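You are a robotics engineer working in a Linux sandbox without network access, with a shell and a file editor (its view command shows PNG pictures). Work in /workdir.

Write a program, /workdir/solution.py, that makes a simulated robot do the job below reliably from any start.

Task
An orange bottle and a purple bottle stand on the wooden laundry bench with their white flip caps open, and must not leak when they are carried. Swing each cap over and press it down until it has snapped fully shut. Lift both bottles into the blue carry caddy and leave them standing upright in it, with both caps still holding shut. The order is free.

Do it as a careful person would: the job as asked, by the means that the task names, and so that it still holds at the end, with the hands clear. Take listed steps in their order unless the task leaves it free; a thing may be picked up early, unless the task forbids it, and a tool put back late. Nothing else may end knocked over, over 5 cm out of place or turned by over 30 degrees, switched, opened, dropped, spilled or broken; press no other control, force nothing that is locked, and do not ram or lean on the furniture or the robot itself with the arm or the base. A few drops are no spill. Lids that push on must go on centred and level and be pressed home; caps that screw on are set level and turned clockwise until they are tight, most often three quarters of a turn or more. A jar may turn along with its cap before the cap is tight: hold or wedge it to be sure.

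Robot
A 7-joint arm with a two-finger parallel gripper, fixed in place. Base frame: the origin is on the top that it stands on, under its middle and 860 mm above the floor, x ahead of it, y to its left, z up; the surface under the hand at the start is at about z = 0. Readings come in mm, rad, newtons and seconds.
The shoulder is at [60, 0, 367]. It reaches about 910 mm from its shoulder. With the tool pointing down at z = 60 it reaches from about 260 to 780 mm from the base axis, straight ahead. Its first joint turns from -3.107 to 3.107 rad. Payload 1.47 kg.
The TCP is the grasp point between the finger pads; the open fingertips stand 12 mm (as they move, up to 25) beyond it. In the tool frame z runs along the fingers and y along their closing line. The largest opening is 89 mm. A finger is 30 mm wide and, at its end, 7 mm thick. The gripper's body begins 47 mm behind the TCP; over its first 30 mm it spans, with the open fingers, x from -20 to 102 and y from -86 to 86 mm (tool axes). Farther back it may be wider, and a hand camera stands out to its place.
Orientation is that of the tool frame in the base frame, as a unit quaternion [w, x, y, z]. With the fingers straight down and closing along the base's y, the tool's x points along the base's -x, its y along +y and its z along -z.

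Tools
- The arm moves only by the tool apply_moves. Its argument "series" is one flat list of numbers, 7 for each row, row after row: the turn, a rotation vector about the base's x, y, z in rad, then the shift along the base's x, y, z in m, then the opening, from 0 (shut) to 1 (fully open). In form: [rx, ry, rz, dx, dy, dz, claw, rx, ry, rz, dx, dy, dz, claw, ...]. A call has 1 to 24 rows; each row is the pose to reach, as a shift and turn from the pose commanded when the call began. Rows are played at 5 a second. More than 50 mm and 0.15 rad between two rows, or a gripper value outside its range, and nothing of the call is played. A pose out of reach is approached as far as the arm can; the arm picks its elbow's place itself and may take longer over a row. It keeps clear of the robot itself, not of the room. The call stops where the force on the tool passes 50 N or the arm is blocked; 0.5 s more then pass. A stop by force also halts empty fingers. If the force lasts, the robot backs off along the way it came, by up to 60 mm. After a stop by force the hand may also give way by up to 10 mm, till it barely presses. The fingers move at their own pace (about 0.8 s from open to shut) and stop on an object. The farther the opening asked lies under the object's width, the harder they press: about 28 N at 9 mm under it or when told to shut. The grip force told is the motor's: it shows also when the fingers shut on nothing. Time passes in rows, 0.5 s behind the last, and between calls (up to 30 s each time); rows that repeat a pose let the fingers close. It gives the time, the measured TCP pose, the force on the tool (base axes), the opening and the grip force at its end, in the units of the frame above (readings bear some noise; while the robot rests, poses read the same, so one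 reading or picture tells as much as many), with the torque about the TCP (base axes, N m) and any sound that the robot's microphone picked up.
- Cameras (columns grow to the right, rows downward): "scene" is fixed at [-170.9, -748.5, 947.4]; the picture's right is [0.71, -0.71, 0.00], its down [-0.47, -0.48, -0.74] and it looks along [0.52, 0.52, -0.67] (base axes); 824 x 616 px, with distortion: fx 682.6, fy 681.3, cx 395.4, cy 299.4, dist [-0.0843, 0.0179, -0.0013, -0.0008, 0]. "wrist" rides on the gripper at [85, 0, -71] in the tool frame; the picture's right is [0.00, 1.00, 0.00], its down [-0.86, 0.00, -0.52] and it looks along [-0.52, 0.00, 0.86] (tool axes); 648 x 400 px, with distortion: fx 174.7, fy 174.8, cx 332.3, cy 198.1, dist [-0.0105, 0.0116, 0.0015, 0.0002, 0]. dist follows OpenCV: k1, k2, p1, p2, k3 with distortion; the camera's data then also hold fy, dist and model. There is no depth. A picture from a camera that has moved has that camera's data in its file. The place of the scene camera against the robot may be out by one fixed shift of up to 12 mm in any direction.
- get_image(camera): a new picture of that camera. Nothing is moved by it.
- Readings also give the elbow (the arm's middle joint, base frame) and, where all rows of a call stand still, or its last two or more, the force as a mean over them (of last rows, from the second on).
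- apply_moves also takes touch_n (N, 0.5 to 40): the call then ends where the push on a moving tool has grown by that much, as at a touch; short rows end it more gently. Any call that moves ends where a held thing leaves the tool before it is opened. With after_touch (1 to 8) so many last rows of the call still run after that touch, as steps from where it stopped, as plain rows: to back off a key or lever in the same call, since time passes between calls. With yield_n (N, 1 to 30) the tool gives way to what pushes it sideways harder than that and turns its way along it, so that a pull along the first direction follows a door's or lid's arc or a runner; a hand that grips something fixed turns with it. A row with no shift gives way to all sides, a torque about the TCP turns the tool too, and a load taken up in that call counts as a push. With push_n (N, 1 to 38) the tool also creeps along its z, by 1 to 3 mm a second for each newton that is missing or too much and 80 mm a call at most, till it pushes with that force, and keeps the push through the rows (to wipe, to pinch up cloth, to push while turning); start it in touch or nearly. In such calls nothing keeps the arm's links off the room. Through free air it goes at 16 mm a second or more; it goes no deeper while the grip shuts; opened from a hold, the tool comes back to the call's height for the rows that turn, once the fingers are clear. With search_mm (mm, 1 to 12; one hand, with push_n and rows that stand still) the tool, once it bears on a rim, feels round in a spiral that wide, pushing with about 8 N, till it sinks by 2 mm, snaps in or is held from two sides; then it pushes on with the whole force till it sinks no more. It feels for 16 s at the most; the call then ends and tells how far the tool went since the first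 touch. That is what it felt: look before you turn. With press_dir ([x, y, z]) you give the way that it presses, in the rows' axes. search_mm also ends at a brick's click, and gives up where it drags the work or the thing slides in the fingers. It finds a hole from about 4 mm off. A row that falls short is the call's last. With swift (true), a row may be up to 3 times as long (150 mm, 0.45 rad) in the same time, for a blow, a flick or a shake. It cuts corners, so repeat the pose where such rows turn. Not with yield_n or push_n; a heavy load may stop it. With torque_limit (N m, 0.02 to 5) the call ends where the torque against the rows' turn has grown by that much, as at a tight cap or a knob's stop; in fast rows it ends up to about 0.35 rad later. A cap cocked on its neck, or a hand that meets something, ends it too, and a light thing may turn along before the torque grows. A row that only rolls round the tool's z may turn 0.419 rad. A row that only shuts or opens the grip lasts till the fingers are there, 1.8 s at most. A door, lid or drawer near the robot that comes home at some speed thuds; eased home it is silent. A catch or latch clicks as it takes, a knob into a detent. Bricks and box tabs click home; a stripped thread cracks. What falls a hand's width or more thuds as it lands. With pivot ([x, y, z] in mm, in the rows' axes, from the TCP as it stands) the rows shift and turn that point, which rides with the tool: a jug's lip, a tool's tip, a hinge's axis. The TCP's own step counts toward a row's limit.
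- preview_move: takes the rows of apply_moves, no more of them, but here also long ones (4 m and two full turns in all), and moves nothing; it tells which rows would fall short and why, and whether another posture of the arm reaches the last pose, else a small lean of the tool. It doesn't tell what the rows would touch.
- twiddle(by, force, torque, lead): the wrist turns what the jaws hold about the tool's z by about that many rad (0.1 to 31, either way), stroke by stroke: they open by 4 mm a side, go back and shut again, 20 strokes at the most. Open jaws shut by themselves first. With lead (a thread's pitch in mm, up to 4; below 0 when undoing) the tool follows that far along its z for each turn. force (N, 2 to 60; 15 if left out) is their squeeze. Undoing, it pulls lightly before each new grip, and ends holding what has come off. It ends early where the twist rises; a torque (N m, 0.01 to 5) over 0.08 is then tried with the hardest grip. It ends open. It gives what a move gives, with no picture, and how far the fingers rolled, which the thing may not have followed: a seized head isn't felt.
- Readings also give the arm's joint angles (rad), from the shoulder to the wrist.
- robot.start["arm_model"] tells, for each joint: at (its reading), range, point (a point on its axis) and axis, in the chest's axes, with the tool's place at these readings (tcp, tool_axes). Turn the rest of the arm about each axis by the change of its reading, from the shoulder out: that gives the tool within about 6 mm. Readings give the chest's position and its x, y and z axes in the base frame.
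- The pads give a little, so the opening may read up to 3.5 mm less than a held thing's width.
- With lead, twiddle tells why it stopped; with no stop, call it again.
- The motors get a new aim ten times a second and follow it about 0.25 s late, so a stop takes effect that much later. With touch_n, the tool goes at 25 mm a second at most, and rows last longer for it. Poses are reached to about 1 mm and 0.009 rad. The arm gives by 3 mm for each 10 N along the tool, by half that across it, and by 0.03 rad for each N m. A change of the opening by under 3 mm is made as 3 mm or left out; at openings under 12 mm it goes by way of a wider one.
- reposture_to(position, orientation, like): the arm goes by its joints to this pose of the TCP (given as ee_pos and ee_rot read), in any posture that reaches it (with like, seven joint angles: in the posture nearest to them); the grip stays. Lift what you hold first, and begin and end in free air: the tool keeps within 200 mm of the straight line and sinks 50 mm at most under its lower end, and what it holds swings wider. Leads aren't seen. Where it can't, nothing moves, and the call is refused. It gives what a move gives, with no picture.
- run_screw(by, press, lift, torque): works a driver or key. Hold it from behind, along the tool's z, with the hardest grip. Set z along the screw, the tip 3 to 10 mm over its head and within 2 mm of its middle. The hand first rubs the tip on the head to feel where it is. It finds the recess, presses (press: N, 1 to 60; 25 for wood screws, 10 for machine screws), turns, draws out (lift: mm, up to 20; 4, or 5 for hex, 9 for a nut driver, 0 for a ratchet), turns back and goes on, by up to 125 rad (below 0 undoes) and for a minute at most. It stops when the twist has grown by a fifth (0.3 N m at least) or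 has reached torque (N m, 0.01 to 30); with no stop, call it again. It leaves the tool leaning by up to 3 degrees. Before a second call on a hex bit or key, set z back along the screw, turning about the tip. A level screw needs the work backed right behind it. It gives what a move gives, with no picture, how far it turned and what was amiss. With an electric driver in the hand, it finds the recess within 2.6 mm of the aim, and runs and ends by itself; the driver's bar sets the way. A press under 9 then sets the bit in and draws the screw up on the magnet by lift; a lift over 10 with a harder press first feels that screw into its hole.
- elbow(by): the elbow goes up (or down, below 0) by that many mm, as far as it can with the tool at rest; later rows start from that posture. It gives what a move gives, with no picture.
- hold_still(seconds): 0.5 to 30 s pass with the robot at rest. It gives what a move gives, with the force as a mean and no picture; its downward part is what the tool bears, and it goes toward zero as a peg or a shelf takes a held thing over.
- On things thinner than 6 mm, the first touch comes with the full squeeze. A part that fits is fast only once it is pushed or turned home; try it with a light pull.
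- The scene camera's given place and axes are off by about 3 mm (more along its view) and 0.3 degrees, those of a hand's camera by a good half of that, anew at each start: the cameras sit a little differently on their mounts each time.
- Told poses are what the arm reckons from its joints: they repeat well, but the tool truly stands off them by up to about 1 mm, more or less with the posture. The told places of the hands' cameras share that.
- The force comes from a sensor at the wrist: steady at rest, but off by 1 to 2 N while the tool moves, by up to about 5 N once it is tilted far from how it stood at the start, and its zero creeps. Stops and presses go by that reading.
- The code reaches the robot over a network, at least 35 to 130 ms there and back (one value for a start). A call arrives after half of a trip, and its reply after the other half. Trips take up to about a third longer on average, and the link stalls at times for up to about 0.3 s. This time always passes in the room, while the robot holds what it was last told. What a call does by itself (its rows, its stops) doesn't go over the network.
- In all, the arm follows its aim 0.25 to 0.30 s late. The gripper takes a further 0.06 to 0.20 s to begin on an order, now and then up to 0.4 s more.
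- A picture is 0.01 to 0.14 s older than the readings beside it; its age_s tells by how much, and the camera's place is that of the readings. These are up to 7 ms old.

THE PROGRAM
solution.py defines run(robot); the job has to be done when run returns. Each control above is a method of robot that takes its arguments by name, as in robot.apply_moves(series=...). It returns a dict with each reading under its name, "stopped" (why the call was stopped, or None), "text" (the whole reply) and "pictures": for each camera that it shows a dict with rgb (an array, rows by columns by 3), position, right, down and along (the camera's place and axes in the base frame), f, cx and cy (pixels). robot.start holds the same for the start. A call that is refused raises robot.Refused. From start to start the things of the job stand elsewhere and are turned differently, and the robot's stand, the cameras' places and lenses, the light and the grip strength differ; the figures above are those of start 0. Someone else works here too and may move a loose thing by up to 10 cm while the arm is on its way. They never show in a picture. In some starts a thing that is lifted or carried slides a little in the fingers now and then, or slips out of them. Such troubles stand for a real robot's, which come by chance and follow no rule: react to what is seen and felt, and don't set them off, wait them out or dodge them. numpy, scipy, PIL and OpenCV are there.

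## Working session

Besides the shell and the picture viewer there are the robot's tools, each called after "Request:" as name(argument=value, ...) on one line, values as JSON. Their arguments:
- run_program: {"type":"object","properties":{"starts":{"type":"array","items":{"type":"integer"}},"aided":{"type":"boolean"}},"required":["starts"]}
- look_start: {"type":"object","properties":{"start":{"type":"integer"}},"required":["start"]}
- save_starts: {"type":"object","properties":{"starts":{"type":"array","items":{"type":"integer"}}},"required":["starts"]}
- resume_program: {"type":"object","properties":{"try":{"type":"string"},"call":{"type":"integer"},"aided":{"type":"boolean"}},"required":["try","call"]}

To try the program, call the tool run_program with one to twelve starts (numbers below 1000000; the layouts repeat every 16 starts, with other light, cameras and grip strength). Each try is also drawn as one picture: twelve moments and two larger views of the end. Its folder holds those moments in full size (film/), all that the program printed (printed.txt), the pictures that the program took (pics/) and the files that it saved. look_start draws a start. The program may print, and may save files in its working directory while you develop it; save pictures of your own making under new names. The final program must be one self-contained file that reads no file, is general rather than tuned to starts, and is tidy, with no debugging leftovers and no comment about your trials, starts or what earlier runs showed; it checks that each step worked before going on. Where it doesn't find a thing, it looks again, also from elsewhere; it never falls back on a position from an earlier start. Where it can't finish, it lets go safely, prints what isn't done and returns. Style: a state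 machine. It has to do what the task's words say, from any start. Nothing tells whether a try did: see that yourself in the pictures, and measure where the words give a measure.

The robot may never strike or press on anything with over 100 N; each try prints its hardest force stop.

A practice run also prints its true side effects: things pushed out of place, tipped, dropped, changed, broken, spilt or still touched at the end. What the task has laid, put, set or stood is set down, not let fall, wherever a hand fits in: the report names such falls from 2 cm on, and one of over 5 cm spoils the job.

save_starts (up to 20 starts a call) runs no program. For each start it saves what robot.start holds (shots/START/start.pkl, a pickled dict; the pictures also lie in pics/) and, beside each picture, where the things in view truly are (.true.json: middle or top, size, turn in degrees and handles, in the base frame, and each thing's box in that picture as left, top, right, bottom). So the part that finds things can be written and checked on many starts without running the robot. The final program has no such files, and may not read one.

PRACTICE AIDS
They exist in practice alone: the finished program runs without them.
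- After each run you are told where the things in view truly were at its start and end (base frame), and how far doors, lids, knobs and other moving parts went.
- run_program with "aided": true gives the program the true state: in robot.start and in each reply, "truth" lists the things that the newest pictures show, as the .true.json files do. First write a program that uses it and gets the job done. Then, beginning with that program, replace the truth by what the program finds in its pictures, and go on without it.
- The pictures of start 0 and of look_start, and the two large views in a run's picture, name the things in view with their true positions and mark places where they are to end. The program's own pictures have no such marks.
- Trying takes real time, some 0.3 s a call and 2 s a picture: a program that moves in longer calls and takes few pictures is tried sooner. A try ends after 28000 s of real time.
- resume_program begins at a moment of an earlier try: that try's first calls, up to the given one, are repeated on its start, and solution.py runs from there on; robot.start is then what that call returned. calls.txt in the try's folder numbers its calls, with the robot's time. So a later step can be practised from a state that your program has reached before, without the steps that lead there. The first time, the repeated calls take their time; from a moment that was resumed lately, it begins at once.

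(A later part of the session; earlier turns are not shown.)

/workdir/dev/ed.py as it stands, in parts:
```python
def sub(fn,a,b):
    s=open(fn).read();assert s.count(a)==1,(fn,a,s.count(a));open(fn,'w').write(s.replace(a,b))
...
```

```bash
cd /workdir; cat dev/p3_arm.py dev/p4_plan.py
```

```text
# ---------------------------------------------------------------- the arm

FULL_OPENING, SHUT_TIP = 89.0, 24.3
SHOULDER = np.array([60.0, 0.0, 367.0])
HAND_CAMERA = np.array([[85.0, 0.0, -71.0]])
ARM_LENGTH, WRIST_BACK, WRIST_OFFSET = 648.0, 247.0, 76.0


def hand_axes(poses):
    """Tool axes, as matrix columns, of one pose or an array of poses."""
    heading, lean = poses[..., 3], poses[..., 4]
    ch, sh, cl, sl = np.cos(heading), np.sin(heading), np.cos(lean), np.sin(lean)
    return np.stack([np.stack([ch * cl, sh, ch * sl], -1), np.stack([sh * cl, -ch, sh * sl], -1),
                     np.stack([sl, 0 * sl, -cl], -1)], -2)


def carried(poses, points):
    """Where points that are given in the tool frame lie at each of the poses."""
    return points @ np.swapaxes(hand_axes(poses), -1, -2) + poses[..., None, :3]


def shifted(poses, shift):
    return poses + np.r_[shift, 0, 0]


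def hand_points(opening):
    """Points over the outside of the gripper, its linkage and its camera, in the tool frame."""
    def box(xs, ys, zs):
        return np.array(list(itertools.product(xs, ys, zs)), float)

    half = opening / 2
    tip = np.sqrt(55 ** 2 - (half - 9) ** 2) - 30
    edge = np.array([[half + 14, tip - 10], [half + 18, tip - 44], [58 + 0.3 * opening, -40 - 0.3 * opening]])
    edge = np.vstack([np.linspace(edge[0], edge[1], 3, endpoint=False), np.linspace(edge[1], edge[2], 4)])
    finger = np.vstack([box((-15, 0, 15), (half + 7,), tip - np.array([0, 14, 28, 44]))]
                       + [box((-9, 9), (y,), (z,)) for y, z in edge])
    across = np.linspace(-51, 51, 8)
    housing = [box((-depth, depth), across, (z,)) for depth, z in ((24, -47), (28, -70), (31, -95), (36, -130))]
    return np.vstack([finger, finger * [1, -1, 1], *housing, box((0,), (-51, 51), (-47, -70, -95)),
                      oval(42, 42, -165, count=10), oval(42, 42, -210, count=10),
                      box((-56, -44), (-18, 0, 18), (-83, -118)), box((60,), (0,), (-104,)),
                      box((74,), (-13, 13), (-79,)), box((95,), (-13, 0, 13), (-66,)),
                      box((107,), (-13, 13), (-87,))])


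def from_shoulder(poses):
    """Radius and bearing of the TCP round the first joint, and the heading against that bearing."""
    x, y = poses[..., 0] - SHOULDER[0], poses[..., 1] - SHOULDER[1]
    angle = np.arctan2(y, x)
    return np.hypot(x, y), angle, wrap(poses[..., 3] - angle)


def spare_reach(poses):
    """How much farther the arm could stretch, and how far its wrist is from the first joint's axis."""
    axis = hand_axes(poses)[..., 2]
    back = poses[..., :3] - WRIST_BACK * axis - SHOULDER
    along = (back * axis).sum(-1)
    aside = np.sqrt((back ** 2).sum(-1) - along ** 2)
    return ARM_LENGTH - np.hypot(along, aside - WRIST_OFFSET), np.hypot(back[..., 0], back[..., 1])


def strain(poses):
    """Cost of a pose for the arm: stretched out, folded onto itself or with the wrist wound up."""
    spare, near = spare_reach(poses)
    winding = abs(from_shoulder(poses)[2])
    cost = (np.maximum(45 - spare, 0) / 20) ** 2 + (np.maximum(250 - near, 0) / 40) ** 2 + (winding / 1.8) ** 4
    return np.where((spare > 3) & (winding < rad(160)), cost, np.inf)


def in_steps(corners, step):
    """Evenly spaced poses along the lines through the corners, without the first."""
    corners = np.array(corners, float)
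    corners[:, 3] = np.unwrap(corners[:, 3])
    change = np.diff(corners, axis=0)
    steps = np.maximum(np.linalg.norm(change[:, :3], axis=1) / step, np.linalg.norm(change[:, 3:], axis=1) / 0.135)
    marks = np.r_[0, np.cumsum(steps + 1e-6)]
    wanted = np.linspace(0, marks[-1], int(np.ceil(marks[-1])) + 1)[1:]
    return np.stack([np.interp(wanted, marks, column) for column in corners.T], axis=1)


def swing(start, end, bow):
    """Poses round the first joint, drawn in by the bow midway, turning the hand as the wrist allows."""
    a, b = (np.array([*from_shoulder(pose), pose[2], pose[4]]) for pose in (start, end))
    share = np.linspace(0, 1, 25)
    radius, angle, heading, z, lean = (a + np.outer(share, b - a)).T
    radius = radius - bow * np.sin(np.pi * share) ** 0.5
    return np.c_[SHOULDER[0] + radius * np.cos(angle), SHOULDER[1] + radius * np.sin(angle), z,
                 angle + heading, lean]


class Arm:
    """Plays paths of hand poses and keeps the newest readings."""

    def __init__(self, robot):
        self.robot = robot
        self.readings = robot.start
        self.claw = min(robot.start["opening"] / FULL_OPENING, 1.0)
        self.heard = ""

    def note(self, reply):
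        self.readings = reply
        self.heard += "".join(line for line in reply["text"].splitlines() if line.startswith("heard"))
        return reply

    @property
    def pos(self):
        return np.array(self.readings["ee_pos"], float)

    @property
    def rot(self):
        return Rotation.from_quat(np.roll(self.readings["ee_rot"], -1)).as_matrix()

    @property
    def pose(self):
        rot = self.rot
        return np.r_[self.pos, np.arctan2(rot[0, 1], -rot[1, 1]), np.arctan2(rot[2, 0], -rot[2, 2])]

    @property
    def opening(self):
        return self.readings["opening"]

    def rows(self, path):
        turns = Rotation.from_matrix(hand_axes(path) @ self.rot.T).as_rotvec()
        return np.c_[turns, (path[:, :3] - self.pos) / 1000, np.full(len(path), self.claw)].ravel().tolist()

    def reaches(self, corners):
        path = in_steps([self.pose, *corners], 20)
        sparse = path[np.unique(np.linspace(0, len(path) - 1, 24).round().astype(int))]
        try:
            return "fall short" not in self.robot.preview_move(series=self.rows(sparse))["text"]
        except self.robot.Refused:
            return False

    def follow(self, corners, step, **guard):
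        """Go through these poses by at most this many mm a row; True if the last one was reached."""
        path = in_steps([self.pose, *corners], step)
        for part in np.array_split(path, -(-len(path) // 22)):
            part = np.vstack([in_steps([self.pose, part[0]], 48), part[1:]])[:24]
            reply = self.note(self.robot.apply_moves(series=self.rows(part), **guard))
            if reply["stopped"] or np.linalg.norm(self.pos - part[-1, :3]) > 6:
                return False
        return True

    def move(self, pose, step=40, **guard):
        return self.follow([pose], step, **guard)

    def rise(self, height, step=30):
        return self.move(shifted(self.pose, UP * height), step)

    def set_opening(self, opening):
        self.claw = min(opening / FULL_OPENING, 1.0)
        self.note(self.robot.apply_moves(series=[0, 0, 0, 0, 0, 0, self.claw] * 3))

    def unwind(self, pose):
        """Go by the joints to the posture with the elbow up and the wrist in mid range."""
        quat = np.roll(Rotation.from_matrix(hand_axes(pose)).as_quat(), 1)
        like = [float(from_shoulder(pose)[1]), 0, 0, 1.5, 0, 1.5, 0]
        self.note(self.robot.reposture_to(position=pose[:3].tolist(), orientation=quat.tolist(), like=like))

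    def picture(self, camera):
        return self.robot.get_image(camera=camera)["pictures"][camera]


# ---------------------------------------------------------------- planning

GRIP_BELOW_HINGE = 24.0
APPROACH_OPENING, RELEASE_OPENING = 72.0, 52.0
CLUTTER_HEIGHT, CARRY_HEIGHT, TRAVEL_HEIGHT = 90.0, Caddy.RIM + 32, Caddy.HANDLE + 15
LEANS = rad([0, 10, 20, 30, 40, -10, -20])


def clearance(poses, points, obstacles):
    """Least distance, for each pose, between tool-frame points and the obstacles."""
    placed = carried(poses, points).astype(np.float32)
    return np.min([thing.distance(placed).min(-1) for thing in obstacles], axis=0)


def tightness(gap, wanted=16.0, least=2.0):
    return np.where(gap > least, (np.maximum(wanted - gap, 0) / 5) ** 2, np.inf)


def clutter(poses, points, views):
    """Cost of the low points that no view shows to be over bare bench."""
    placed = carried(poses, points)
    doubt = 1 - np.max([view.bare(placed) for view in views], axis=0)
    return 20 * (doubt * ramp(placed[..., 2], 140, 20)).mean(-1)


def ranked(poses, cost):
    order = np.argsort(cost)
    order = order[np.isfinite(cost[order])]
    return poses[order], cost[order]


def varied(poses, count=16):
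    """The first poses of a ranking that differ clearly from all that were taken before them."""
    taken = []
    while len(poses) and len(taken) < count:
        taken.append(poses[0])
        change = np.c_[poses[:, :3] - poses[0, :3], 80 * wrap(poses[:, 3:] - poses[0, 3:])]
        poses = poses[np.linalg.norm(change, axis=1) > 12 + 3 * len(taken)]
    return np.array(taken).reshape(-1, 5)


def held_points(points, bottle, pose):
    """Points of a bottle's own frame in the tool frame of a hand that grips it at this pose."""
    return (points @ bottle.rot.T + bottle.pos - pose[:3]) @ hand_axes(pose)


def lookouts(direction):
    """Poses high over the bench from which the hand camera sees all of the work area in turn."""
    return np.array([[*(SHOULDER + bearing(direction + rad(turn)) * radius)[:2], 340, direction + rad(turn), rad(lean)]
                     for radius, turn, lean in ((380, 0, 0), (450, 20, 30), (450, -20, 30), (600, -12, 40),
                                                (600, 12, 40), (250, 0, 15))])


def caddy_viewing_poses(caddy):
    heading = from_shoulder(np.r_[caddy.pos, 0, 0])[1]
    poses = np.array([[*(caddy.pos - bearing(heading) * back)[:2], 320, heading, lean]
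                      for back in (100, 160, 220, 280) for lean in rad([20, 30, 40])])
    back = np.linalg.norm(poses[:, :2] - caddy.pos[:2], axis=1)
    return ranked(poses, strain(poses) + back / 60 + abs(poses[:, 4] - rad(30)))[0]


def viewing_poses(target, obstacles):
    """Poses from which the hand camera has a clear view down on a point from close by."""
    poses = []
    for turn, lean, height in itertools.product(rad(np.arange(-120, 121, 30)), rad([0, 20, 35]), (240, 280)):
        heading = from_shoulder(np.r_[target, 0, 0])[1] + turn
        poses.append([*(target - bearing(heading) * 110 * np.tan(lean))[:2], height, heading, lean])
    poses = np.array(poses)
    sight = np.linspace(target, carried(poses, HAND_CAMERA)[:, 0], 30)[3:]
    hidden = np.min([thing.distance(sight).min(0) for thing in obstacles], axis=0)
    cost = strain(poses) + tightness(clearance(poses, hand_points(FULL_OPENING), obstacles), 35, 12)
    cost += 3 * ramp(hidden, 25, 0) + poses[:, 4] + poses[:, 2] / 100 + abs(from_shoulder(poses)[2]) / 4
    return varied(ranked(poses, cost)[0])


def fingertips_at(point, heading, lean):
    """The pose that puts the lowest edge of the shut fingertips at a point."""
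    edge = hand_axes(np.r_[0, 0, 0, heading, lean]) @ [-15.0 * (lean > 0), 0, SHUT_TIP]
    return np.r_[point - edge, heading, lean]


def sweep_path(bottle, heading, lean):
    """The shut fingertips come down behind the flap and fold it over, ending just above the cap."""
    behind = min(-48.0, 38 * np.cos(bottle.flap) - 50)
    low = 27 * np.sin(max(bottle.flap, np.pi / 2))
    stations = [(behind, 65), (behind, low), (-16, 27), (-6, 25), (1, 19), (5, 14)]
    if bottle.flap < rad(25):
        stations = [(0, 65), (0, 30), (0, 22), (0, 14)]
    tips = bottle.pos + np.array([UP * (bottle.height + above) - bottle.rot[:, 1] * ahead for ahead, above in stations])
    return np.array([fingertips_at(tip, heading, lean) for tip in tips])


def sweep_paths(bottle, obstacles):
    paths = np.array([sweep_path(bottle, bottle.yaw + turn, lean)
                      for turn in rad(np.arange(0, 360, 15)) for lean in rad([0, 15, 30])])
    gap = clearance(paths, hand_points(0), obstacles).min(1)
    askew = abs(np.sin(paths[:, 0, 3] - bottle.yaw))
    return ranked(paths, strain(paths).max(1) + tightness(gap, 25) + 4 * paths[:, 0, 4] + askew)[0][:24]


def placements(bottle, grip, caddy, obstacles):
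    """Poses that stand a bottle, gripped like this, on the caddy's floor, and their costs, best first."""
    height = Caddy.FLOOR + grip[2] - bottle.pos[2]
    spots = np.array([[x, y * side, height] for x in np.arange(-120, 121, 12)
                      for y in (50, 57, 64, 71) for side in (-1, 1)]) @ caddy.rot.T + caddy.pos
    headings = yaw_of(caddy.rot) + rad(np.arange(0, 360, 15))
    poses = np.array([[*spot, heading, grip[4]] for spot in spots for heading in headings])
    cost = np.maximum(strain(poses), strain(shifted(poses, UP * CARRY_HEIGHT)))
    for points in (held_points(bottle.outline, bottle, grip), hand_points(RELEASE_OPENING)):
        poses, cost = ranked(poses, cost)
        cost = cost + tightness(clearance(poses, points, obstacles))
    radius, _, winding = from_shoulder(poses)
    return ranked(poses, cost + radius / 150 + abs(winding - from_shoulder(grip)[2]) / 2)


def grasp(bottle, heading, lean):
    """The grip across a standing bottle's flat faces that is nearest to this heading."""
    heading += wrap(2 * (bottle.yaw - heading)) / 2
    return np.r_[bottle.pos + UP * (bottle.height - GRIP_BELOW_HINGE), heading, lean]


def grasps(bottle, caddy, obstacles):
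    """Grips that also suit setting the bottle down in the caddy, best first."""
    poses = np.array([[grasp(bottle, bottle.yaw + half, lean) for half in (0, np.pi)] for lean in LEANS])
    cost = np.maximum(strain(poses), strain(shifted(poses, UP * CARRY_HEIGHT))) + 2 * abs(poses[..., 4])
    cost += tightness(clearance(poses, hand_points(APPROACH_OPENING), obstacles))
    for row, column in np.argwhere(cost < cost.min() + 12):
        cost[row, column] += placements(bottle, poses[row, column], caddy, obstacles)[1].min(initial=np.inf) - 100
    return ranked(poses.reshape(-1, 5), cost.ravel())[0]


def fallen_grasp(bottle, lean):
    """A grip across a fallen bottle's shoulders, with the hand tilted toward its cap."""
    axis = bottle.rot[:, 2]
    point = bottle.pos + axis * (bottle.height - 46)
    return np.r_[point[:2], max(point[2], 26), np.arctan2(axis[1], axis[0]) + np.pi * (lean > 0), lean]


def standing_spots(bottle, grip, direction, obstacles, views):
    """Poses that stand a fallen bottle, gripped like this, on bare bench, and their costs, best first."""
    lean = grip[4] - np.sign(grip[4]) * np.arccos(bottle.rot[2, 2])
    spots = np.array([[radius, aside, (grip[:3] - bottle.pos) @ bottle.rot[:, 2]] for radius in range(250, 620, 40)
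                      for aside in (-80, -40, 0, 40, 80)]) @ about_z(direction).T + SHOULDER * [1, 1, 0]
    poses = np.array([[*spot, direction + turn, lean] for spot in spots for turn in rad(np.arange(0, 360, 20))])
    poses, cost = ranked(poses, np.maximum(strain(poses), strain(shifted(poses, UP * 120))))
    surround = held_points(np.vstack([oval(r, r, 0) for r in (15, 30, 50)]), bottle, grip)
    cost += tightness(clearance(poses, held_points(bottle.outline, bottle, grip), obstacles), 70, 30)
    cost += tightness(clearance(poses, hand_points(FULL_OPENING), obstacles), 30, 10)
    cost += clutter(poses, surround, views) + 4 * clutter(poses, hand_points(FULL_OPENING), views)
    return ranked(poses, cost + np.linalg.norm(poses[:, :2] - grip[:2], axis=1) / 300)


def fallen_grasps(bottle, direction, obstacles, views):
    poses = np.array([fallen_grasp(bottle, lean) for lean in rad([-38, -28, -18, 18, 28, 38])])
    cost = np.maximum(strain(poses), strain(shifted(poses, UP * 120)))
    cost += tightness(clearance(poses, hand_points(FULL_OPENING), obstacles))
    cost += 2 * clutter(poses, hand_points(FULL_OPENING), views) - 3 * abs(poses[:, 4])
    cost += [standing_spots(bottle, pose, direction, obstacles, views)[1].min(initial=np.inf) for pose in poses]
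    return ranked(poses, cost)


def drag_paths(bottle, direction, obstacles, views):
    """Strokes on which the shut fingertips, pressed on a fallen bottle, slide it to where there is room."""
    goal = SHOULDER * [1, 1, 0] + bearing(direction) * 380
    shifts = np.array([bearing(way) * length for way in rad(np.arange(0, 360, 20)) for length in (70, 120)])
    outline = np.vstack([bottle.outline, bottle.collar]) @ bottle.rot.T + bottle.pos
    slid = outline + np.linspace(0, 1, 6)[:, None, None, None] * shifts[:, None]
    gaps = np.min([thing.distance(slid).min(-1) for thing in obstacles], axis=0)
    doubt = 1 - np.max([view.bare(slid[2:] * [1, 1, 0]) for view in views], axis=0)
    cost = (np.maximum(110 - gaps[-1], 0) / 15 + 20 * doubt.mean((0, 2))
            + np.maximum(np.minimum(gaps[0], 15) - gaps.min(0), 0)
            + np.linalg.norm(bottle.middle + shifts - goal, axis=1) / 60)
    shift = shifts[np.argmin(cost)]
    paths, off_middle = [], []
    for along, turn, lean in itertools.product((-35, -10, 15), rad(np.arange(0, 360, 20)), rad([0, 15, 30])):
        tip = bottle.middle * [1, 1, 2] + bottle.rot[:, 2] * along
        pose = fingertips_at(tip, direction + turn, lean)
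        paths.append([shifted(pose, UP * 110), pose, shifted(pose, shift / 2), shifted(pose, shift)])
        off_middle.append(abs(along + 10) / 15)
    paths = np.array(paths)
    gap = clearance(paths, hand_points(0), obstacles).min(1)
    cost = strain(paths).max(1) + tightness(gap) + clutter(paths, hand_points(0), views).max(1)
    return ranked(paths, cost + off_middle + 3 * paths[:, 0, 4])[0][:12]


def route(start, end, points, obstacles, least_height, bow=0.0):
    """Poses from above the start to above the end that keep the points clear and go no higher than need be."""
    across = swing(start, end, bow)
    lowest = across[:, 2] + least_height - carried(across, points)[..., 2].min(1)
    levels = lowest + np.arange(0, 230, 12)[:, None]
    trials = np.repeat(across[None], len(levels), axis=0)
    trials[..., 2] = levels
    gaps = np.minimum.accumulate(np.minimum(clearance(trials, points, obstacles), 26)[::-1])[::-1]
    z = np.maximum(levels[np.argmax(gaps, axis=0), np.arange(len(across))], across[:, 2])
    z = np.minimum(np.maximum.accumulate(z), np.maximum.accumulate(z[::-1])[::-1])
    run = np.r_[0, np.cumsum(np.linalg.norm(np.diff(across[:, :2], axis=0), axis=1))]
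    across[:, 2] = (z - np.maximum(abs(run - run[:, None]) - 20, 0)).max(1)
    return across
```

```bash
cd /workdir; cat dev/p5_job.py
```

```text
# ---------------------------------------------------------------- the job

class State(Enum):
    START = auto()
    CHOOSE = auto()
    FIND_CADDY = auto()
    MEASURE_CADDY = auto()
    SEARCH = auto()
    INSPECT = auto()
    FOLD_CAP = auto()
    PRESS_CAP = auto()
    STAND_UP = auto()
    DRAG = auto()
    GRIP = auto()
    CARRY = auto()
    PUT_BACK = auto()
    FINISH = auto()
    DONE = auto()


MOST_TRIES = {State.SEARCH: 8, State.INSPECT: 30, State.FOLD_CAP: 8, State.STAND_UP: 10, State.GRIP: 8}
GOOD_MATCH = 0.3
SQUEEZE, MOST_SLIDE = 16.0, 62.0


class Job:
    """Each state does one step and names the next; every step is followed by a fresh look."""

    def __init__(self, robot):
        self.robot = robot
        self.arm = Arm(robot)
        self.caddy = Caddy()
        self.bottles = make_bottles()
        self.bottle = None          # the one that is being worked on
        self.direction = None       # bearing of the work area from the shoulder
        self.grip_pose = None       # where the bottle in the hand was taken
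        self.caddy_tries = 0

    def run(self):
        state = State.START
        while state is not State.DONE:
            try:
                state = getattr(self, state.name.lower())()
            except self.robot.Refused:
                state = self.after_refusal(state)

    def after_refusal(self, state):
        self.forget_views()
        if state is State.FINISH:
            return State.DONE
        if self.grip_pose is not None:
            return State.FINISH if state is State.PUT_BACK else State.PUT_BACK
        return State.CHOOSE

    # ---- what is known

    def obstacles(self):
        things = [self.caddy, *self.bottles]
        return [Stand, *(thing for thing in things if thing.pos is not None and thing is not self.bottle)]

    def lacks(self, bottle):
        """What is still to be done about a bottle."""
        if bottle.pos is None:
            return ["was not found"]
        wrong = (("is not known to have its cap snapped shut", not bottle.snapped),
                 ("is not upright", not bottle.upright),
                 ("is not in the caddy", not self.caddy.contains(bottle.middle)))
        return [text for text, applies in wrong if applies]

    def in_work_area(self, point):
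        along, aside, _ = (point - SHOULDER) @ about_z(self.direction)
        return -100 < along < 1100 and abs(aside) < 360

    def forget_views(self):
        for bottle in self.bottles:
            bottle.views = []

    def move_caddy(self, seen):
        for bottle in self.bottles:
            if self.caddy.pos is not None and bottle.pos is not None and self.caddy.contains(bottle.middle):
                turn = about_z(wrap(2 * (yaw_of(seen.rot) - yaw_of(self.caddy.rot))) / 2)
                bottle.pos, bottle.rot = seen.pos + turn @ (bottle.pos - self.caddy.pos), turn @ bottle.rot
        self.caddy.pos, self.caddy.rot = seen.pos, seen.rot

    # ---- looking and moving

    def look(self, camera="wrist"):
        return View(self.arm.picture(camera), camera == "wrist")

    def look_round(self):
        """Views from where the hand is, then from one lookout after the other."""
        yield self.look("scene")
        yield self.look()
        for pose in lookouts(self.direction):
            if self.travel(pose[None]) is not None:
                yield self.look()
                yield self.look("scene")

    def still_there(self, bottle):
        """Take one more look; if it agrees with the last, refine the bottle's place from both."""
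        view = self.look()
        seen = BottleFit(bottle, [view], bottle.middle).as_known()
        if seen.match < GOOD_MATCH - 0.1 or seen.offset(bottle, bottle.outline) > 16:
            bottle.views = []
            return False
        bottle.views = [bottle.views[0], view]
        seen = BottleFit(bottle, bottle.views, bottle.middle).as_known()
        bottle.pos, bottle.rot, bottle.flap = seen.pos, seen.rot, seen.flap
        return True

    def reachable(self, poses, onward, points, heights):
        """The index of the first pose that the arm can go to and on from, and the route to above it."""
        obstacles = self.obstacles()
        if self.grip_pose is None and self.bottle and self.bottle.pos is not None:
            obstacles.append(self.bottle)
        for index, (pose, more) in enumerate(zip(poses, onward)):
            for height, bow in itertools.product(heights, (0, 50, 110)):
                path = route(self.arm.pose, pose, points, obstacles, height, bow)
                spare, near = spare_reach(path[1:])
                if spare.min() > 0 and (not bow or near.min() > 250):
                    if self.arm.reaches(np.vstack([path, pose, more])):
                        return index, path
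        return None, None

    def travel(self, poses, onward=None, opening=FULL_OPENING):
        """Take the empty hand to the first pose in reach; gives its index, or None."""
        arm = self.arm
        index, path = self.reachable(poses, poses if onward is None else onward, hand_points(FULL_OPENING),
                                     (TRAVEL_HEIGHT, TRAVEL_HEIGHT - 50))
        if index is None:
            return None
        arm.claw = opening / FULL_OPENING
        if arm.follow(path, 45) and (path[-1, 2] < poses[index, 2] + 3 or arm.move(poses[index], 10, touch_n=6)):
            return index
        arm.rise(60)
        self.caddy.measured = False
        self.forget_views()
        return None

    def take(self, pose, width):
        """Go on to a grip and close on a bottle of this width; back off if it is not felt there."""
        hover = self.arm.pose
        self.forget_views()
        self.arm.move(pose, 10, touch_n=5)
        if np.linalg.norm(self.arm.pos - pose[:3]) < 12:
            claw = self.arm.claw
            self.arm.set_opening(width - SQUEEZE)
            if abs(self.arm.opening - width) < 7:
                self.grip_pose = self.arm.pose
                return True
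            self.arm.set_opening(claw * FULL_OPENING)
        self.arm.move(hover, 20)
        return False

    def hand_and_load(self):
        return np.vstack([hand_points(self.arm.opening), held_points(self.bottle.outline, self.bottle, self.grip_pose)])

    def holding(self):
        return self.arm.opening > self.arm.claw * FULL_OPENING + 4

    def set_down(self, pose):
        """Lower the bottle, which may have slid in the fingers, till it is felt to stand."""
        if self.arm.pos[2] > pose[2] + MOST_SLIDE + 5:
            self.arm.move(shifted(pose, UP * MOST_SLIDE), 25)
        if not self.holding():
            return False
        touched = not self.arm.move(shifted(pose, -12 * UP), 8, touch_n=4)
        return touched and self.holding() and self.arm.pos[2] < pose[2] + MOST_SLIDE

    def let_go(self, opening):
        """Open, and draw the fingers back along their length."""
        self.grip_pose = None
        self.arm.set_opening(opening)
        lean = self.arm.pose[4]
        back = -self.arm.rot[:, 2] * 75 if abs(lean) > rad(45) else UP * 75
        self.arm.move(shifted(self.arm.pose, back), 20)

    def lost_it(self):
        """The bottle left the fingers: its place and its cap are in doubt."""
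        self.grip_pose = None
        self.bottle.pos, self.bottle.snapped, self.bottle.false_leads = None, False, []
        self.caddy.measured = False
        self.arm.rise(max(260 - self.arm.pos[2], 10))
        self.arm.set_opening(FULL_OPENING)
        return State.CHOOSE

    # ---- the states

    def start(self):
        seen = find_caddy([View(self.robot.start["pictures"]["scene"], False)])
        if seen:
            self.move_caddy(seen)
        self.direction = from_shoulder(np.r_[seen.pos if seen else self.arm.pos, 0, 0])[1]
        home = lookouts(self.direction)[0]
        self.arm.move(np.r_[home[:3], self.arm.pose[3:]])
        self.arm.unwind(home)
        return State.CHOOSE

    def choose(self):
        if not self.caddy.measured:
            self.caddy_tries += 1
            if self.caddy_tries > 15:
                return State.FINISH
            return State.FIND_CADDY if self.caddy.pos is None else State.MEASURE_CADDY
        waiting = [bottle for bottle in self.bottles
                   if not bottle.given_up and (self.lacks(bottle) or not bottle.views)]
        if not waiting:
            return State.FINISH
        bottle = self.bottle = min(waiting, key=self.urgency)
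        if bottle.pos is None:
            state = State.SEARCH
        elif not bottle.views:
            state = State.INSPECT
        elif not bottle.upright:
            state = State.STAND_UP
        else:
            state = State.GRIP if bottle.snapped else State.FOLD_CAP
        bottle.tries[state] += 1
        bottle.given_up = bottle.tries[state] > MOST_TRIES[state]
        return State.CHOOSE if bottle.given_up else state

    def urgency(self, bottle):
        """First know where both are and check the last step; then the caps; then the carrying."""
        unchecked = bottle is self.bottle and not bottle.views
        return (bottle.pos is not None, not unchecked, not self.lacks(bottle), bottle.snapped,
                bottle.tries[State.GRIP] // 2, bottle is not self.bottle)

    def find_caddy(self):
        for view in self.look_round():
            seen = find_caddy([view])
            if seen:
                self.move_caddy(seen)
                self.direction = from_shoulder(np.r_[seen.pos, 0, 0])[1]
                break
        return State.CHOOSE

    def measure_caddy(self):
        if self.travel(caddy_viewing_poses(self.caddy)) is not None:
            seen = find_caddy([self.look()])
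            if seen is None:
                self.caddy.pos = None
            else:
                self.caddy.measured = np.linalg.norm(seen.pos - self.caddy.pos) < 45
                self.move_caddy(seen)
        return State.CHOOSE

    def search(self):
        bottle = self.bottle
        least = 0.2 if bottle.tries[State.SEARCH] < 3 else -0.3
        for view in self.look_round():
            for seen in find_bottle(bottle, view, self.caddy):
                new = all(np.linalg.norm(seen.pos - lead) > 40 for lead in bottle.false_leads)
                if seen.match > least and new and self.in_work_area(seen.pos):
                    bottle.pos, bottle.rot, bottle.flap = seen.pos, seen.rot, seen.flap
                    return State.CHOOSE
        bottle.false_leads = []
        return State.CHOOSE

    def inspect(self):
        bottle = self.bottle
        poses = viewing_poses(bottle.middle, self.obstacles())
        for _ in range(3):
            index = self.travel(poses)
            if index is None:
                return State.CHOOSE
            view = self.look()
            for seen in find_bottle(bottle, view, self.caddy):
                if seen.match > GOOD_MATCH and self.in_work_area(seen.pos):
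                    expected = bottle.middle
                    bottle.pos, bottle.rot, bottle.flap = seen.pos, seen.rot, seen.flap
                    bottle.views = [view] if np.linalg.norm(bottle.middle - expected) < 45 else []
                    bottle.snapped &= bottle.upright and not (
                        self.caddy.contains(bottle.middle)
                        and BottleFit(bottle, [view], bottle.middle).flap_stands_open())
                    return State.CHOOSE
            poses = poses[np.argsort(abs(wrap(poses[:, 3] - poses[index, 3])) < rad(45), kind="stable")]
        bottle.false_leads.append(bottle.pos)
        bottle.pos = None
        return State.CHOOSE

    def fold_cap(self):
        bottle, arm = self.bottle, self.arm
        paths = sweep_paths(bottle, self.obstacles())[2 * (bottle.tries[State.FOLD_CAP] // 3):]
        hovers = paths[:, 0].copy()
        hovers[:, :3] = bottle.pos + UP * (bottle.height + 80)
        index = self.travel(hovers, paths)
        if index is None or not self.still_there(bottle):
            return State.CHOOSE
        path = sweep_path(bottle, *paths[index, 0, 3:])
        self.forget_views()
        arm.claw, arm.heard = 0.0, ""
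        if arm.move(path[0], 12) and arm.move(path[1], 10, touch_n=6):
            arm.follow(path[2:], 4, touch_n=6)
            if np.linalg.norm(arm.pos - path[-1, :3]) < 12:
                return State.PRESS_CAP
        arm.rise(50, 12)
        return State.CHOOSE

    def press_cap(self):
        bottle, arm = self.bottle, self.arm
        above = sweep_path(bottle, *arm.pose[3:])[-1]
        for force in PRESS_FORCES:
            arm.move(shifted(above, -UP * (12 + 0.6 * force)), 2.5, touch_n=force)
            flap_top = arm.pos[2] - above[2] + 14
            arm.rise(8, 4)
            if "click" in arm.heard:
                bottle.snap_force = force
            bottle.snapped = force >= bottle.snap_force and -3 < flap_top < FLAP_THICKNESS + 3
            if bottle.snapped or flap_top <= -3:
                break
        bottle.flap = 0.0 if bottle.snapped else bottle.flap
        arm.rise(45, 15)
        return State.CHOOSE

    def stand_up(self):
        bottle, arm = self.bottle, self.arm
        if self.caddy.contains(bottle.middle):
            bottle.given_up = True          # the hand does not fit down to the caddy's floor
            return State.CHOOSE
        views = [*bottle.views, self.look("scene")]
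        grips, cost = fallen_grasps(bottle, self.direction, self.obstacles(), views)
        print(cost, np.degrees(grips[:, 4]), file=open('log.txt', 'a'))
        if cost.min(initial=np.inf) > 25 and bottle.tries[State.DRAG] < 3:
            return State.DRAG
        hovers = grips - np.c_[hand_axes(grips)[..., 2] * 90, np.zeros((len(grips), 2))]
        index = self.travel(hovers, grips)
        if index is None:
            return State.DRAG
        if not self.still_there(bottle):
            return State.CHOOSE
        grip = fallen_grasp(bottle, grips[index, 4])
        spots = varied(standing_spots(bottle, grip, self.direction, self.obstacles(), views)[0])
        on_edge = abs(bottle.rot[2, 0]) > 0.7
        if not self.take(grip, 2 * (HALF_DEPTH if on_edge else HALF_WIDTH)):
            return State.CHOOSE
        index, path = self.reachable(spots, spots, self.hand_and_load(), (CLUTTER_HEIGHT - 20,))
        if index is None or not (arm.follow(path, 30) and self.set_down(spots[index])):
            return State.PUT_BACK
        bottle.pos = spots[index, :3] * [1, 1, 0]
        bottle.rot = about_z(spots[index, 3] + (0 if on_edge else np.pi / 2))
        self.let_go(FULL_OPENING)
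        return State.CHOOSE

    def drag(self):
        bottle, arm = self.bottle, self.arm
        bottle.tries[State.DRAG] += 1
        paths = drag_paths(bottle, self.direction, self.obstacles(), [*bottle.views, self.look("scene")])
        self.forget_views()
        index = self.travel(paths[:, 0], paths, opening=0)
        if index is not None:
            _, on_top, _, end = paths[index]
            arm.move(shifted(on_top, -10 * UP), 10, touch_n=4)
            if abs(arm.pos[2] - on_top[2]) < 9:
                arm.move(arm.pose + end - on_top, 8, push_n=8, press_dir=[0, 0, -1])
                bottle.pos = bottle.pos + (arm.pos - on_top[:3]) * [1, 1, 0]
            arm.rise(110)
        return State.CHOOSE

    def grip(self):
        bottle = self.bottle
        grips = grasps(bottle, self.caddy, self.obstacles())[bottle.tries[State.PUT_BACK]:]
        index = self.travel(shifted(grips, UP * 75), grips, APPROACH_OPENING)
        if index is None:
            return State.CHOOSE
        seen = fit_caddy(self.look("scene"), [self.caddy.place])
        if seen.match > GOOD_MATCH and seen.offset(self.caddy, Caddy.TUB) > 45 and self.caddy_tries < 4:
            self.caddy.measured = False
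            return State.CHOOSE
        if self.still_there(bottle) and self.take(grasp(bottle, *grips[index, 3:]), 2 * HALF_DEPTH):
            return State.CARRY
        return State.CHOOSE

    def carry(self):
        bottle, arm, grip = self.bottle, self.arm, self.grip_pose
        for _ in range(3):
            spots = varied(placements(bottle, grip, self.caddy, self.obstacles())[0])
            index, path = self.reachable(shifted(spots, UP * (CARRY_HEIGHT - Caddy.FLOOR)), spots,
                                         self.hand_and_load(), (CLUTTER_HEIGHT,))
            if index is None or not arm.move(path[0], 35) or arm.opening < 2 * HALF_DEPTH - 4:
                break
            if not arm.follow(path, 35):
                break
            spot = spots[index]
            seen = fit_caddy(self.look(), [self.caddy.place])
            if seen.match < GOOD_MATCH - 0.1:
                self.caddy.measured = False
                break
            if seen.offset(self.caddy, self.caddy.local(spot[None, :3])) > 12:
                self.move_caddy(seen)
            elif self.set_down(spot):
                turn = about_z(spot[3] - grip[3])
                bottle.pos, bottle.rot = spot[:3] + turn @ (bottle.pos - grip[:3]), turn @ bottle.rot
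                self.let_go(RELEASE_OPENING)
                return State.CHOOSE
            elif not self.holding():
                break
        return State.PUT_BACK

    def put_back(self):
        """Return a bottle that cannot be carried on to where it was taken from."""
        bottle, arm, grip = self.bottle, self.arm, self.grip_pose
        if not self.holding():
            return self.lost_it()
        bottle.tries[State.PUT_BACK] += 1
        if np.linalg.norm(arm.pos[:2] - grip[:2]) > 10:
            arm.follow(route(arm.pose, grip, self.hand_and_load(), self.obstacles(), CARRY_HEIGHT + 30), 30)
        self.set_down(grip)
        if not self.holding():
            return self.lost_it()
        self.let_go(APPROACH_OPENING if bottle.upright else FULL_OPENING)
        return State.CHOOSE

    def finish(self):
        if self.caddy.pos is None:
            print("Not done: the caddy was not found.")
        for bottle in self.bottles if self.caddy.pos is not None else ():
            if self.lacks(bottle):
                print(f"Not done: the {bottle.colour} bottle {' and '.join(self.lacks(bottle))}.")
        if self.grip_pose is not None:
            self.arm.move(shifted(self.arm.pose, UP * (20 - self.arm.pos[2])), 8, touch_n=4)
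            self.let_go(FULL_OPENING)
        self.arm.rise(max(300 - self.arm.pos[2], 1))
        return State.DONE


def run(robot):
    Job(robot).run()
```

```bash
cd /workdir/dev; cat ed.py lg.sh pics.py ov_b.py ev_f.py ld.py devlog.py devlay.py; nproc
```

```text
def sub(fn,a,b):
    s=open(fn).read();assert s.count(a)==1,(fn,a,s.count(a));open(fn,'w').write(s.replace(a,b))
def between(fn,a,b,new):
    s=open(fn).read();i=s.index(a);j=s.index(b,i) if b else len(s);open(fn,'w').write(s[:i]+new+s[j:])
# compact log: from the first match of $2 on
sed -n "/${2:-START}/,\$p" /workdir/runs/$1/log.txt | grep -v "stopped in row.*open 0.0" | sed -e 's/ -> CHOOSE//; s/ cpu .*//; s/stopped in row [0-9]*: the force on the tool changed[^[]*/touch /; s/pics //; s/caddy \[[^]]*\] [-0-9.]* err/cerr/; s/  */ /g; s/snapped/S/; s/\[\] //' | grep -v "^[0-9.]* PRESS_CAP.* S" | cut -c1-140
import cv2,numpy as np,pickle,sys
ims=[];C={}
for a in sys.argv[1:]:
    d,i=a.split(':')
    if d not in C: C[d]=pickle.load(open(f'/workdir/runs/{d}/log.pkl','rb'))
    l=C[d][int(i)];im=l['pic']['rgb'][:,:,::-1].copy()
    im=im[:340,80:580].copy() if l['cam']=='wrist' else cv2.resize(im[56:],(500,340))
    cv2.putText(im,f"{d[4:]}:{i} {l['tag']}",(5,20),0,.6,(0,255,0),2);ims.append(im)
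while len(ims)%3: ims.append(ims[0]*0)
cv2.imwrite('/tmp/w.png',np.vstack([np.hstack(ims[i:i+3]) for i in range(0,len(ims),3)]))
exec(open('/workdir/dev/ld.py').read())
ims=[];B={b.colour:b for b in make_bottles()};C={}
for a in sys.argv[1:]:
    d,i,*w=a.split(':')
    if d not in C: C[d]=pickle.load(open(f'../runs/{d}/log.pkl','rb'))
    l=C[d][int(i)];b=B[w[0] if w else l['who']];p,R,fl=true_pose(l['truth'],b.colour);v=View(l['pic'],l['cam']=='wrist')
    u=v.project(p+R[:,2]*66);k=2.5;M=np.array([[k,0,150-u[0]*k],[0,k,150-u[1]*k]])
    a=cv2.warpAffine(l['pic']['rgb'][:,:,::-1].copy(),M,(300,300),flags=cv2.INTER_CUBIC);f=cv2.warpAffine(false(v),M,(300,300))
    for P in (b.body,b.collar,b.lid(fl)):
        cv2.polylines(f,[cv2.convexHull(((v.project(P@R.T+p)*k+M[:,2])*16).astype(np.int32))],True,(0,255,0),1,cv2.LINE_AA,4)
    cv2.putText(a,d[-7:]+':'+i,(3,15),0,.5,(0,255,0),1);ims.append(np.vstack([a,f]))
while len(ims)%6: ims.append(ims[0]*0)
cv2.imwrite('/tmp/w.png',np.vstack([np.hstack(ims[i:i+6]) for i in range(0,len(ims),6)]))
exec(open('/workdir/dev/ld.py').read())
B={b.colour:b for b in make_bottles()};res={};bad=[];cad=Caddy();tags=sys.argv[2].split(',')
for d,L in logs(sys.argv[1]):
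    last=None
    for i,l in enumerate(L[:45]):
        if l['tag'] not in tags or not l['who']: continue
        b=B[l['who']]
        try: p,R,fl=true_pose(l['truth'],b.colour)
        except Exception: continue
        v=View(l['pic'],l['cam']=='wrist');tc=l['truth']['carry caddy'];cad.pos=np.r_[tc['centre'][:2],0];cad.rot=rz(tc['yaw'])
        b.snapped=bool(l['est'][b.colour][3]) if 'est' in l else False
        t=time.time();S=find_bottle(b,v,cad);t=time.time()-t;m=p+R[:,2]*b.height/2
        kind=('up' if R[2,2]>.9 else 'lie')+('C' if cad.contains(m) else '')
        if not S: bad.append((d,i,l['cam'],kind,b.colour,'none'));continue
        s=S[0];dy=wrap(yawof(s.rot)-yawof(R))
        if fl<.1: dy=wrap(2*dy)/2
        ax=np.degrees(np.arccos(np.clip(s.rot[:,2]@R[:,2],-1,1)))
        e=[np.linalg.norm((s.middle(b)-m)[:2]),abs(np.degrees(dy)) if kind[0]=='u' else ax,abs(np.degrees(s.flap-fl)),s.match,t]
        res.setdefault((l['cam'],kind,b.colour),[]).append(e)
        if e[0]>(5 if v.on_hand else 25) or ax>10 or e[1]>14 or e[2]>25 or e[3]<.35: bad.append((d,i,l['cam'],kind,b.colour,np.array(e),'axis %.0f'%ax))
for k,v in sorted(res.items()): v=np.array(v);print(k,len(v),'mean',v.mean(0),'max',v.max(0)[:3],'minmatch %.2f'%v[:,3].min())
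for b in bad[:40]: print(*b)
import sys,time,os;sys.path.insert(0,'/workdir/dev');from vis import start,overlay;from data import *
exec(''.join(open(f'/workdir/dev/{n}.py').read() for n in ('p0_head','p1_shapes','p2_vision','p3_arm','p4_plan')))
np.set_printoptions(precision=2,suppress=True,linewidth=200);cv2.setNumThreads(1)
def false(v):
    c=v.colours;im=sum(c[n][...,None]*np.array(k) for n,k in (('orange',(0,128,255)),('purple',(255,0,200)),('blue',(200,80,0)),('white',(255,255,255))))
    return np.clip((im+30)*v.lit[...,None],0,255).astype(np.uint8)
def yawof(R): return np.arctan2(R[1,0],R[0,0])


# ======== development logging
import pickle as _pk, json as _js, time as _tm, traceback as _tb
_LOG=[];_TRUTH={};_CUR={'state':'','job':None}
_NAMES={'orange':'collar gel','purple':'brush rinse'}
def _say(*a):
    j=_CUR['job'];print('%.1f'%j.arm.readings['t'],*a,file=open('log.txt','a'))
def _upd(o):
    for t in o.get('truth') or []: _TRUTH[t['name']]=t
def _picture(self,camera):
    o=self.robot.get_image(camera=camera);_upd(o);pic=o['pictures'][camera];j=_CUR['job']
    _LOG.append(dict(tag=_CUR['state'],who=j.bottle and j.bottle.colour,cam=camera,pic=pic,p=self.pos,R=self.rot,opening=self.opening,truth=_js.loads(_js.dumps(_TRUTH)),
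        est={b.colour:(b.pos,b.rot,b.flap,b.snapped) for b in j.bottles},caddy=(j.caddy.pos,j.caddy.rot)))
    return pic
Arm.picture=_picture
_note=Arm.note
def _note2(self,r):
    _note(self,r);h=[l for l in r['text'].splitlines() if l.startswith('heard')]
    if r['stopped'] or h: _say('    ',(r['stopped'] or '').splitlines()[-1][:70] if r['stopped'] else '',h,'z %.1f'%self.pos[2],'F',r['contact_force'],'open',r['opening'])
    return r
Arm.note=_note2
_reach=Job.reachable
def _reach2(self,*a):
    r=_reach(self,*a)
    if r[0]!=0: _say('     reach index',r[0],'of',len(a[0]))
    return r
Job.reachable=_reach2
_bestfit=BottleFit.best
def _wrapstate(name):
    f=getattr(Job,name)
    def g(self):
        _CUR['state']=name;n=len(_LOG);t=_tm.process_time()
        try: r=f(self)
        except self.robot.Refused as e: _say(name,'REFUSED',e);raise
        b=self.bottle;o=''
        if name in('measure_caddy','find_caddy','carry') and self.caddy.pos is not None:
            o+=' caddy %s %.1f'%(self.caddy.pos[:2],np.degrees(yaw_of(self.caddy.rot)))
            if 'carry caddy' in _TRUTH: T=_TRUTH['carry caddy'];o+=' err %s %.1f'%(self.caddy.pos[:2]-T['centre'][:2],np.degrees(wrap(2*(yaw_of(self.caddy.rot)-rad(T['yaw'])))/2))
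        if b and b.pos is not None:
            o+=' %s %s yaw %.0f flap %.0f %s%s'%(b.colour,b.middle,np.degrees(b.yaw),np.degrees(b.flap),'up' if b.upright else 'LYING',' snapped'*bool(b.snapped))
            T=_TRUTH.get(_NAMES[b.colour]+' bottle')
            if T and name!='carry': o+=' err %s %.0f'%((b.middle-T['centre'])[:2],np.degrees(wrap(2*(b.yaw-rad(T['yaw'])))/2))
        _say(name.upper(),'pics',list(range(n,len(_LOG))),'lean %.0f'%np.degrees(self.arm.pose[4]),o,'->',r.name,'cpu %.1f'%(_tm.process_time()-t))
        return r
    setattr(Job,name,g)
for _s in State:
    if _s.name not in('DONE','CHOOSE'): _wrapstate(_s.name.lower())
def run(robot):
    np.set_printoptions(precision=1,suppress=True,linewidth=200)
    j=_CUR['job']=Job(robot);_upd(robot.start)
    try: j.run()
    except Exception: _say(_tb.format_exc());raise
    finally: _pk.dump(_LOG,open('log.pkl','wb'))


# ======== practice harness: lay a bottle down at random places and recover it
_rng=None;_left=[3]
_carry=Job.carry
def _lay(self):
    b,arm,g=self.bottle,self.arm,self.grip_pose
    if _left[0]==0: return _carry(self)
    _left[0]-=1;load=held_points(np.vstack([b.outline,b.collar]),b,g);ob=self.obstacles()
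    near=_rng.random()<.6
    for _ in range(20000):
        p=(SHOULDER*[1,1,0]+about_z(self.direction)@[_rng.uniform(200,720),_rng.uniform(-110,170),0])
        lean=g[4]+rad(55)*(1 if g[4]<rad(5) else -1)
        pose=np.r_[p,_rng.uniform(-np.pi,np.pi),lean];pose[2]=8-carried(pose,load)[:,2].min()
        if not strain(pose)<6 or carried(pose,hand_points(89))[:,2].min()<25 or self.caddy.contains(p): continue
        gl=clearance(pose,load,ob);gc=self.caddy.distance(carried(pose,load)).min()
        if gl<8 or clearance(pose,hand_points(70),ob)<15 or (near and gc>30): continue
        w=(carried(pose,np.vstack([load,hand_points(70)]))-SHOULDER*[1,1,0])@about_z(self.direction)
        if w[w[:,2]<130,1].max()>190 or w[:len(load),1].min()<-130: continue
        k,path=self.reachable(pose[None],pose[None],self.hand_and_load(),(120,))
        if k is not None: break
    arm.follow(path,30);arm.move(pose,15);arm.set_opening(70);arm.set_opening(70)
    arm.move(shifted(arm.pose,-arm.rot[:,2]*40),20)
    _say('=== LAID',near,pose[:3],np.degrees(pose[3:]));b.tries.clear();self.caddy_tries=0
    return self.lost_it()
Job.carry=_lay
_run=run
def run(robot):
    global _rng
    _rng=np.random.default_rng(int(robot.start['pictures']['scene']['f']*10)+SEED)
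    _run(robot)
SEED=0
2
```

```bash
cd /workdir/dev; export OPENBLAS_NUM_THREADS=1; python - <<'E'
from ed import *
sub('p5_job.py',"        print(cost, np.degrees(grips[:, 4]), file=open('log.txt', 'a'))\n","")
E
time python ev_f.py '007* 008* 009*' inspect,search; python ov_b.py 009_start6:23 009_start6:37 009_start8:29 009_start8:35 009_start8:37 009_start6:22
```

```text
('scene', 'lie', 'orange') 15 mean [7.82 1.55 0.   0.69 0.27] max [13.99  3.32  0.  ] minmatch 0.50
('scene', 'lie', 'purple') 1 mean [18.72  1.39  0.    0.81  0.23] max [18.72  1.39  0.  ] minmatch 0.81
('scene', 'up', 'orange') 13 mean [11.41  4.18  8.36  0.69  0.51] max [21.59 13.76 30.08] minmatch 0.47
('scene', 'up', 'purple') 12 mean [10.73  2.15  1.93  0.88  0.22] max [18.2   9.27  5.73] minmatch 0.58
('scene', 'upC', 'orange') 1 mean [8.13 1.08 2.86 0.35 0.21] max [8.13 1.08 2.86] minmatch 0.35
('wrist', 'lie', 'orange') 42 mean [ 5.54 14.25  0.    0.54  0.39] max [ 31.34 179.77   0.  ] minmatch 0.18
('wrist', 'lie', 'purple') 6 mean [1.84 1.29 0.   0.79 0.75] max [2.38 2.38 0.  ] minmatch 0.78
('wrist', 'up', 'orange') 36 mean [1.6  1.72 1.   0.77 0.21] max [ 4.34  5.46 10.03] minmatch 0.58
('wrist', 'up', 'purple') 37 mean [1.62 3.47 1.66 0.8  0.21] max [ 4.08 10.92 15.76] minmatch 0.62
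('wrist', 'upC', 'orange') 19 mean [1.36 2.07 0.83 0.91 0.28] max [ 3.13  4.16 11.46] minmatch 0.62
('wrist', 'upC', 'purple') 8 mean [ 1.5  15.21  0.    0.8   0.17] max [ 2.64 59.    0.  ] minmatch 0.58
008_start14 17 wrist upC purple [ 2.64 59.    0.    0.58  0.16] axis 0
008_start20 1 scene up orange [21.59 13.76 30.08  0.68  0.51] axis 0
008_start23 17 wrist lie orange [5.09 1.29 0.   0.76 0.22] axis 1
008_start23 18 wrist lie orange [5.33 0.94 0.   0.57 0.44] axis 1
008_start23 19 wrist lie orange [ 6.48 10.6   0.    0.4   0.7 ] axis 11
008_start23 23 wrist lie orange [5.55 3.36 0.   0.78 0.24] axis 3
008_start23 28 wrist lie orange [5.3  2.29 0.   0.73 0.2 ] axis 2
008_start23 36 wrist lie orange [ 24.77 179.77   0.     0.47   0.7 ] axis 180
008_start23 37 wrist lie orange [ 29.63 178.79   0.     0.46   0.42] axis 179
008_start23 38 wrist lie orange [5.61 0.15 0.   0.6  0.64] axis 0
008_start23 40 wrist lie orange [5.29 0.86 0.   0.59 0.7 ] axis 1
008_start8 17 wrist upC purple [ 1.09 37.95  0.    0.76  0.17] axis 0
009_start6 23 wrist lie orange [2.59 0.71 0.   0.34 0.22] axis 1
009_start6 37 wrist lie orange [4.78 4.32 0.   0.24 0.23] axis 4
009_start8 16 wrist lie orange [5.52 4.52 0.   0.49 0.21] axis 5
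009_start8 29 wrist lie orange [5.47 7.32 0.   0.22 0.47] axis 7
009_start8 35 wrist lie orange [2.64 2.95 0.   0.19 0.45] axis 3
009_start8 37 wrist lie orange [ 31.34 179.19   0.     0.18   0.2 ] axis 179
real	1m9.917s
user	1m8.528s
sys	0m0.396s
```

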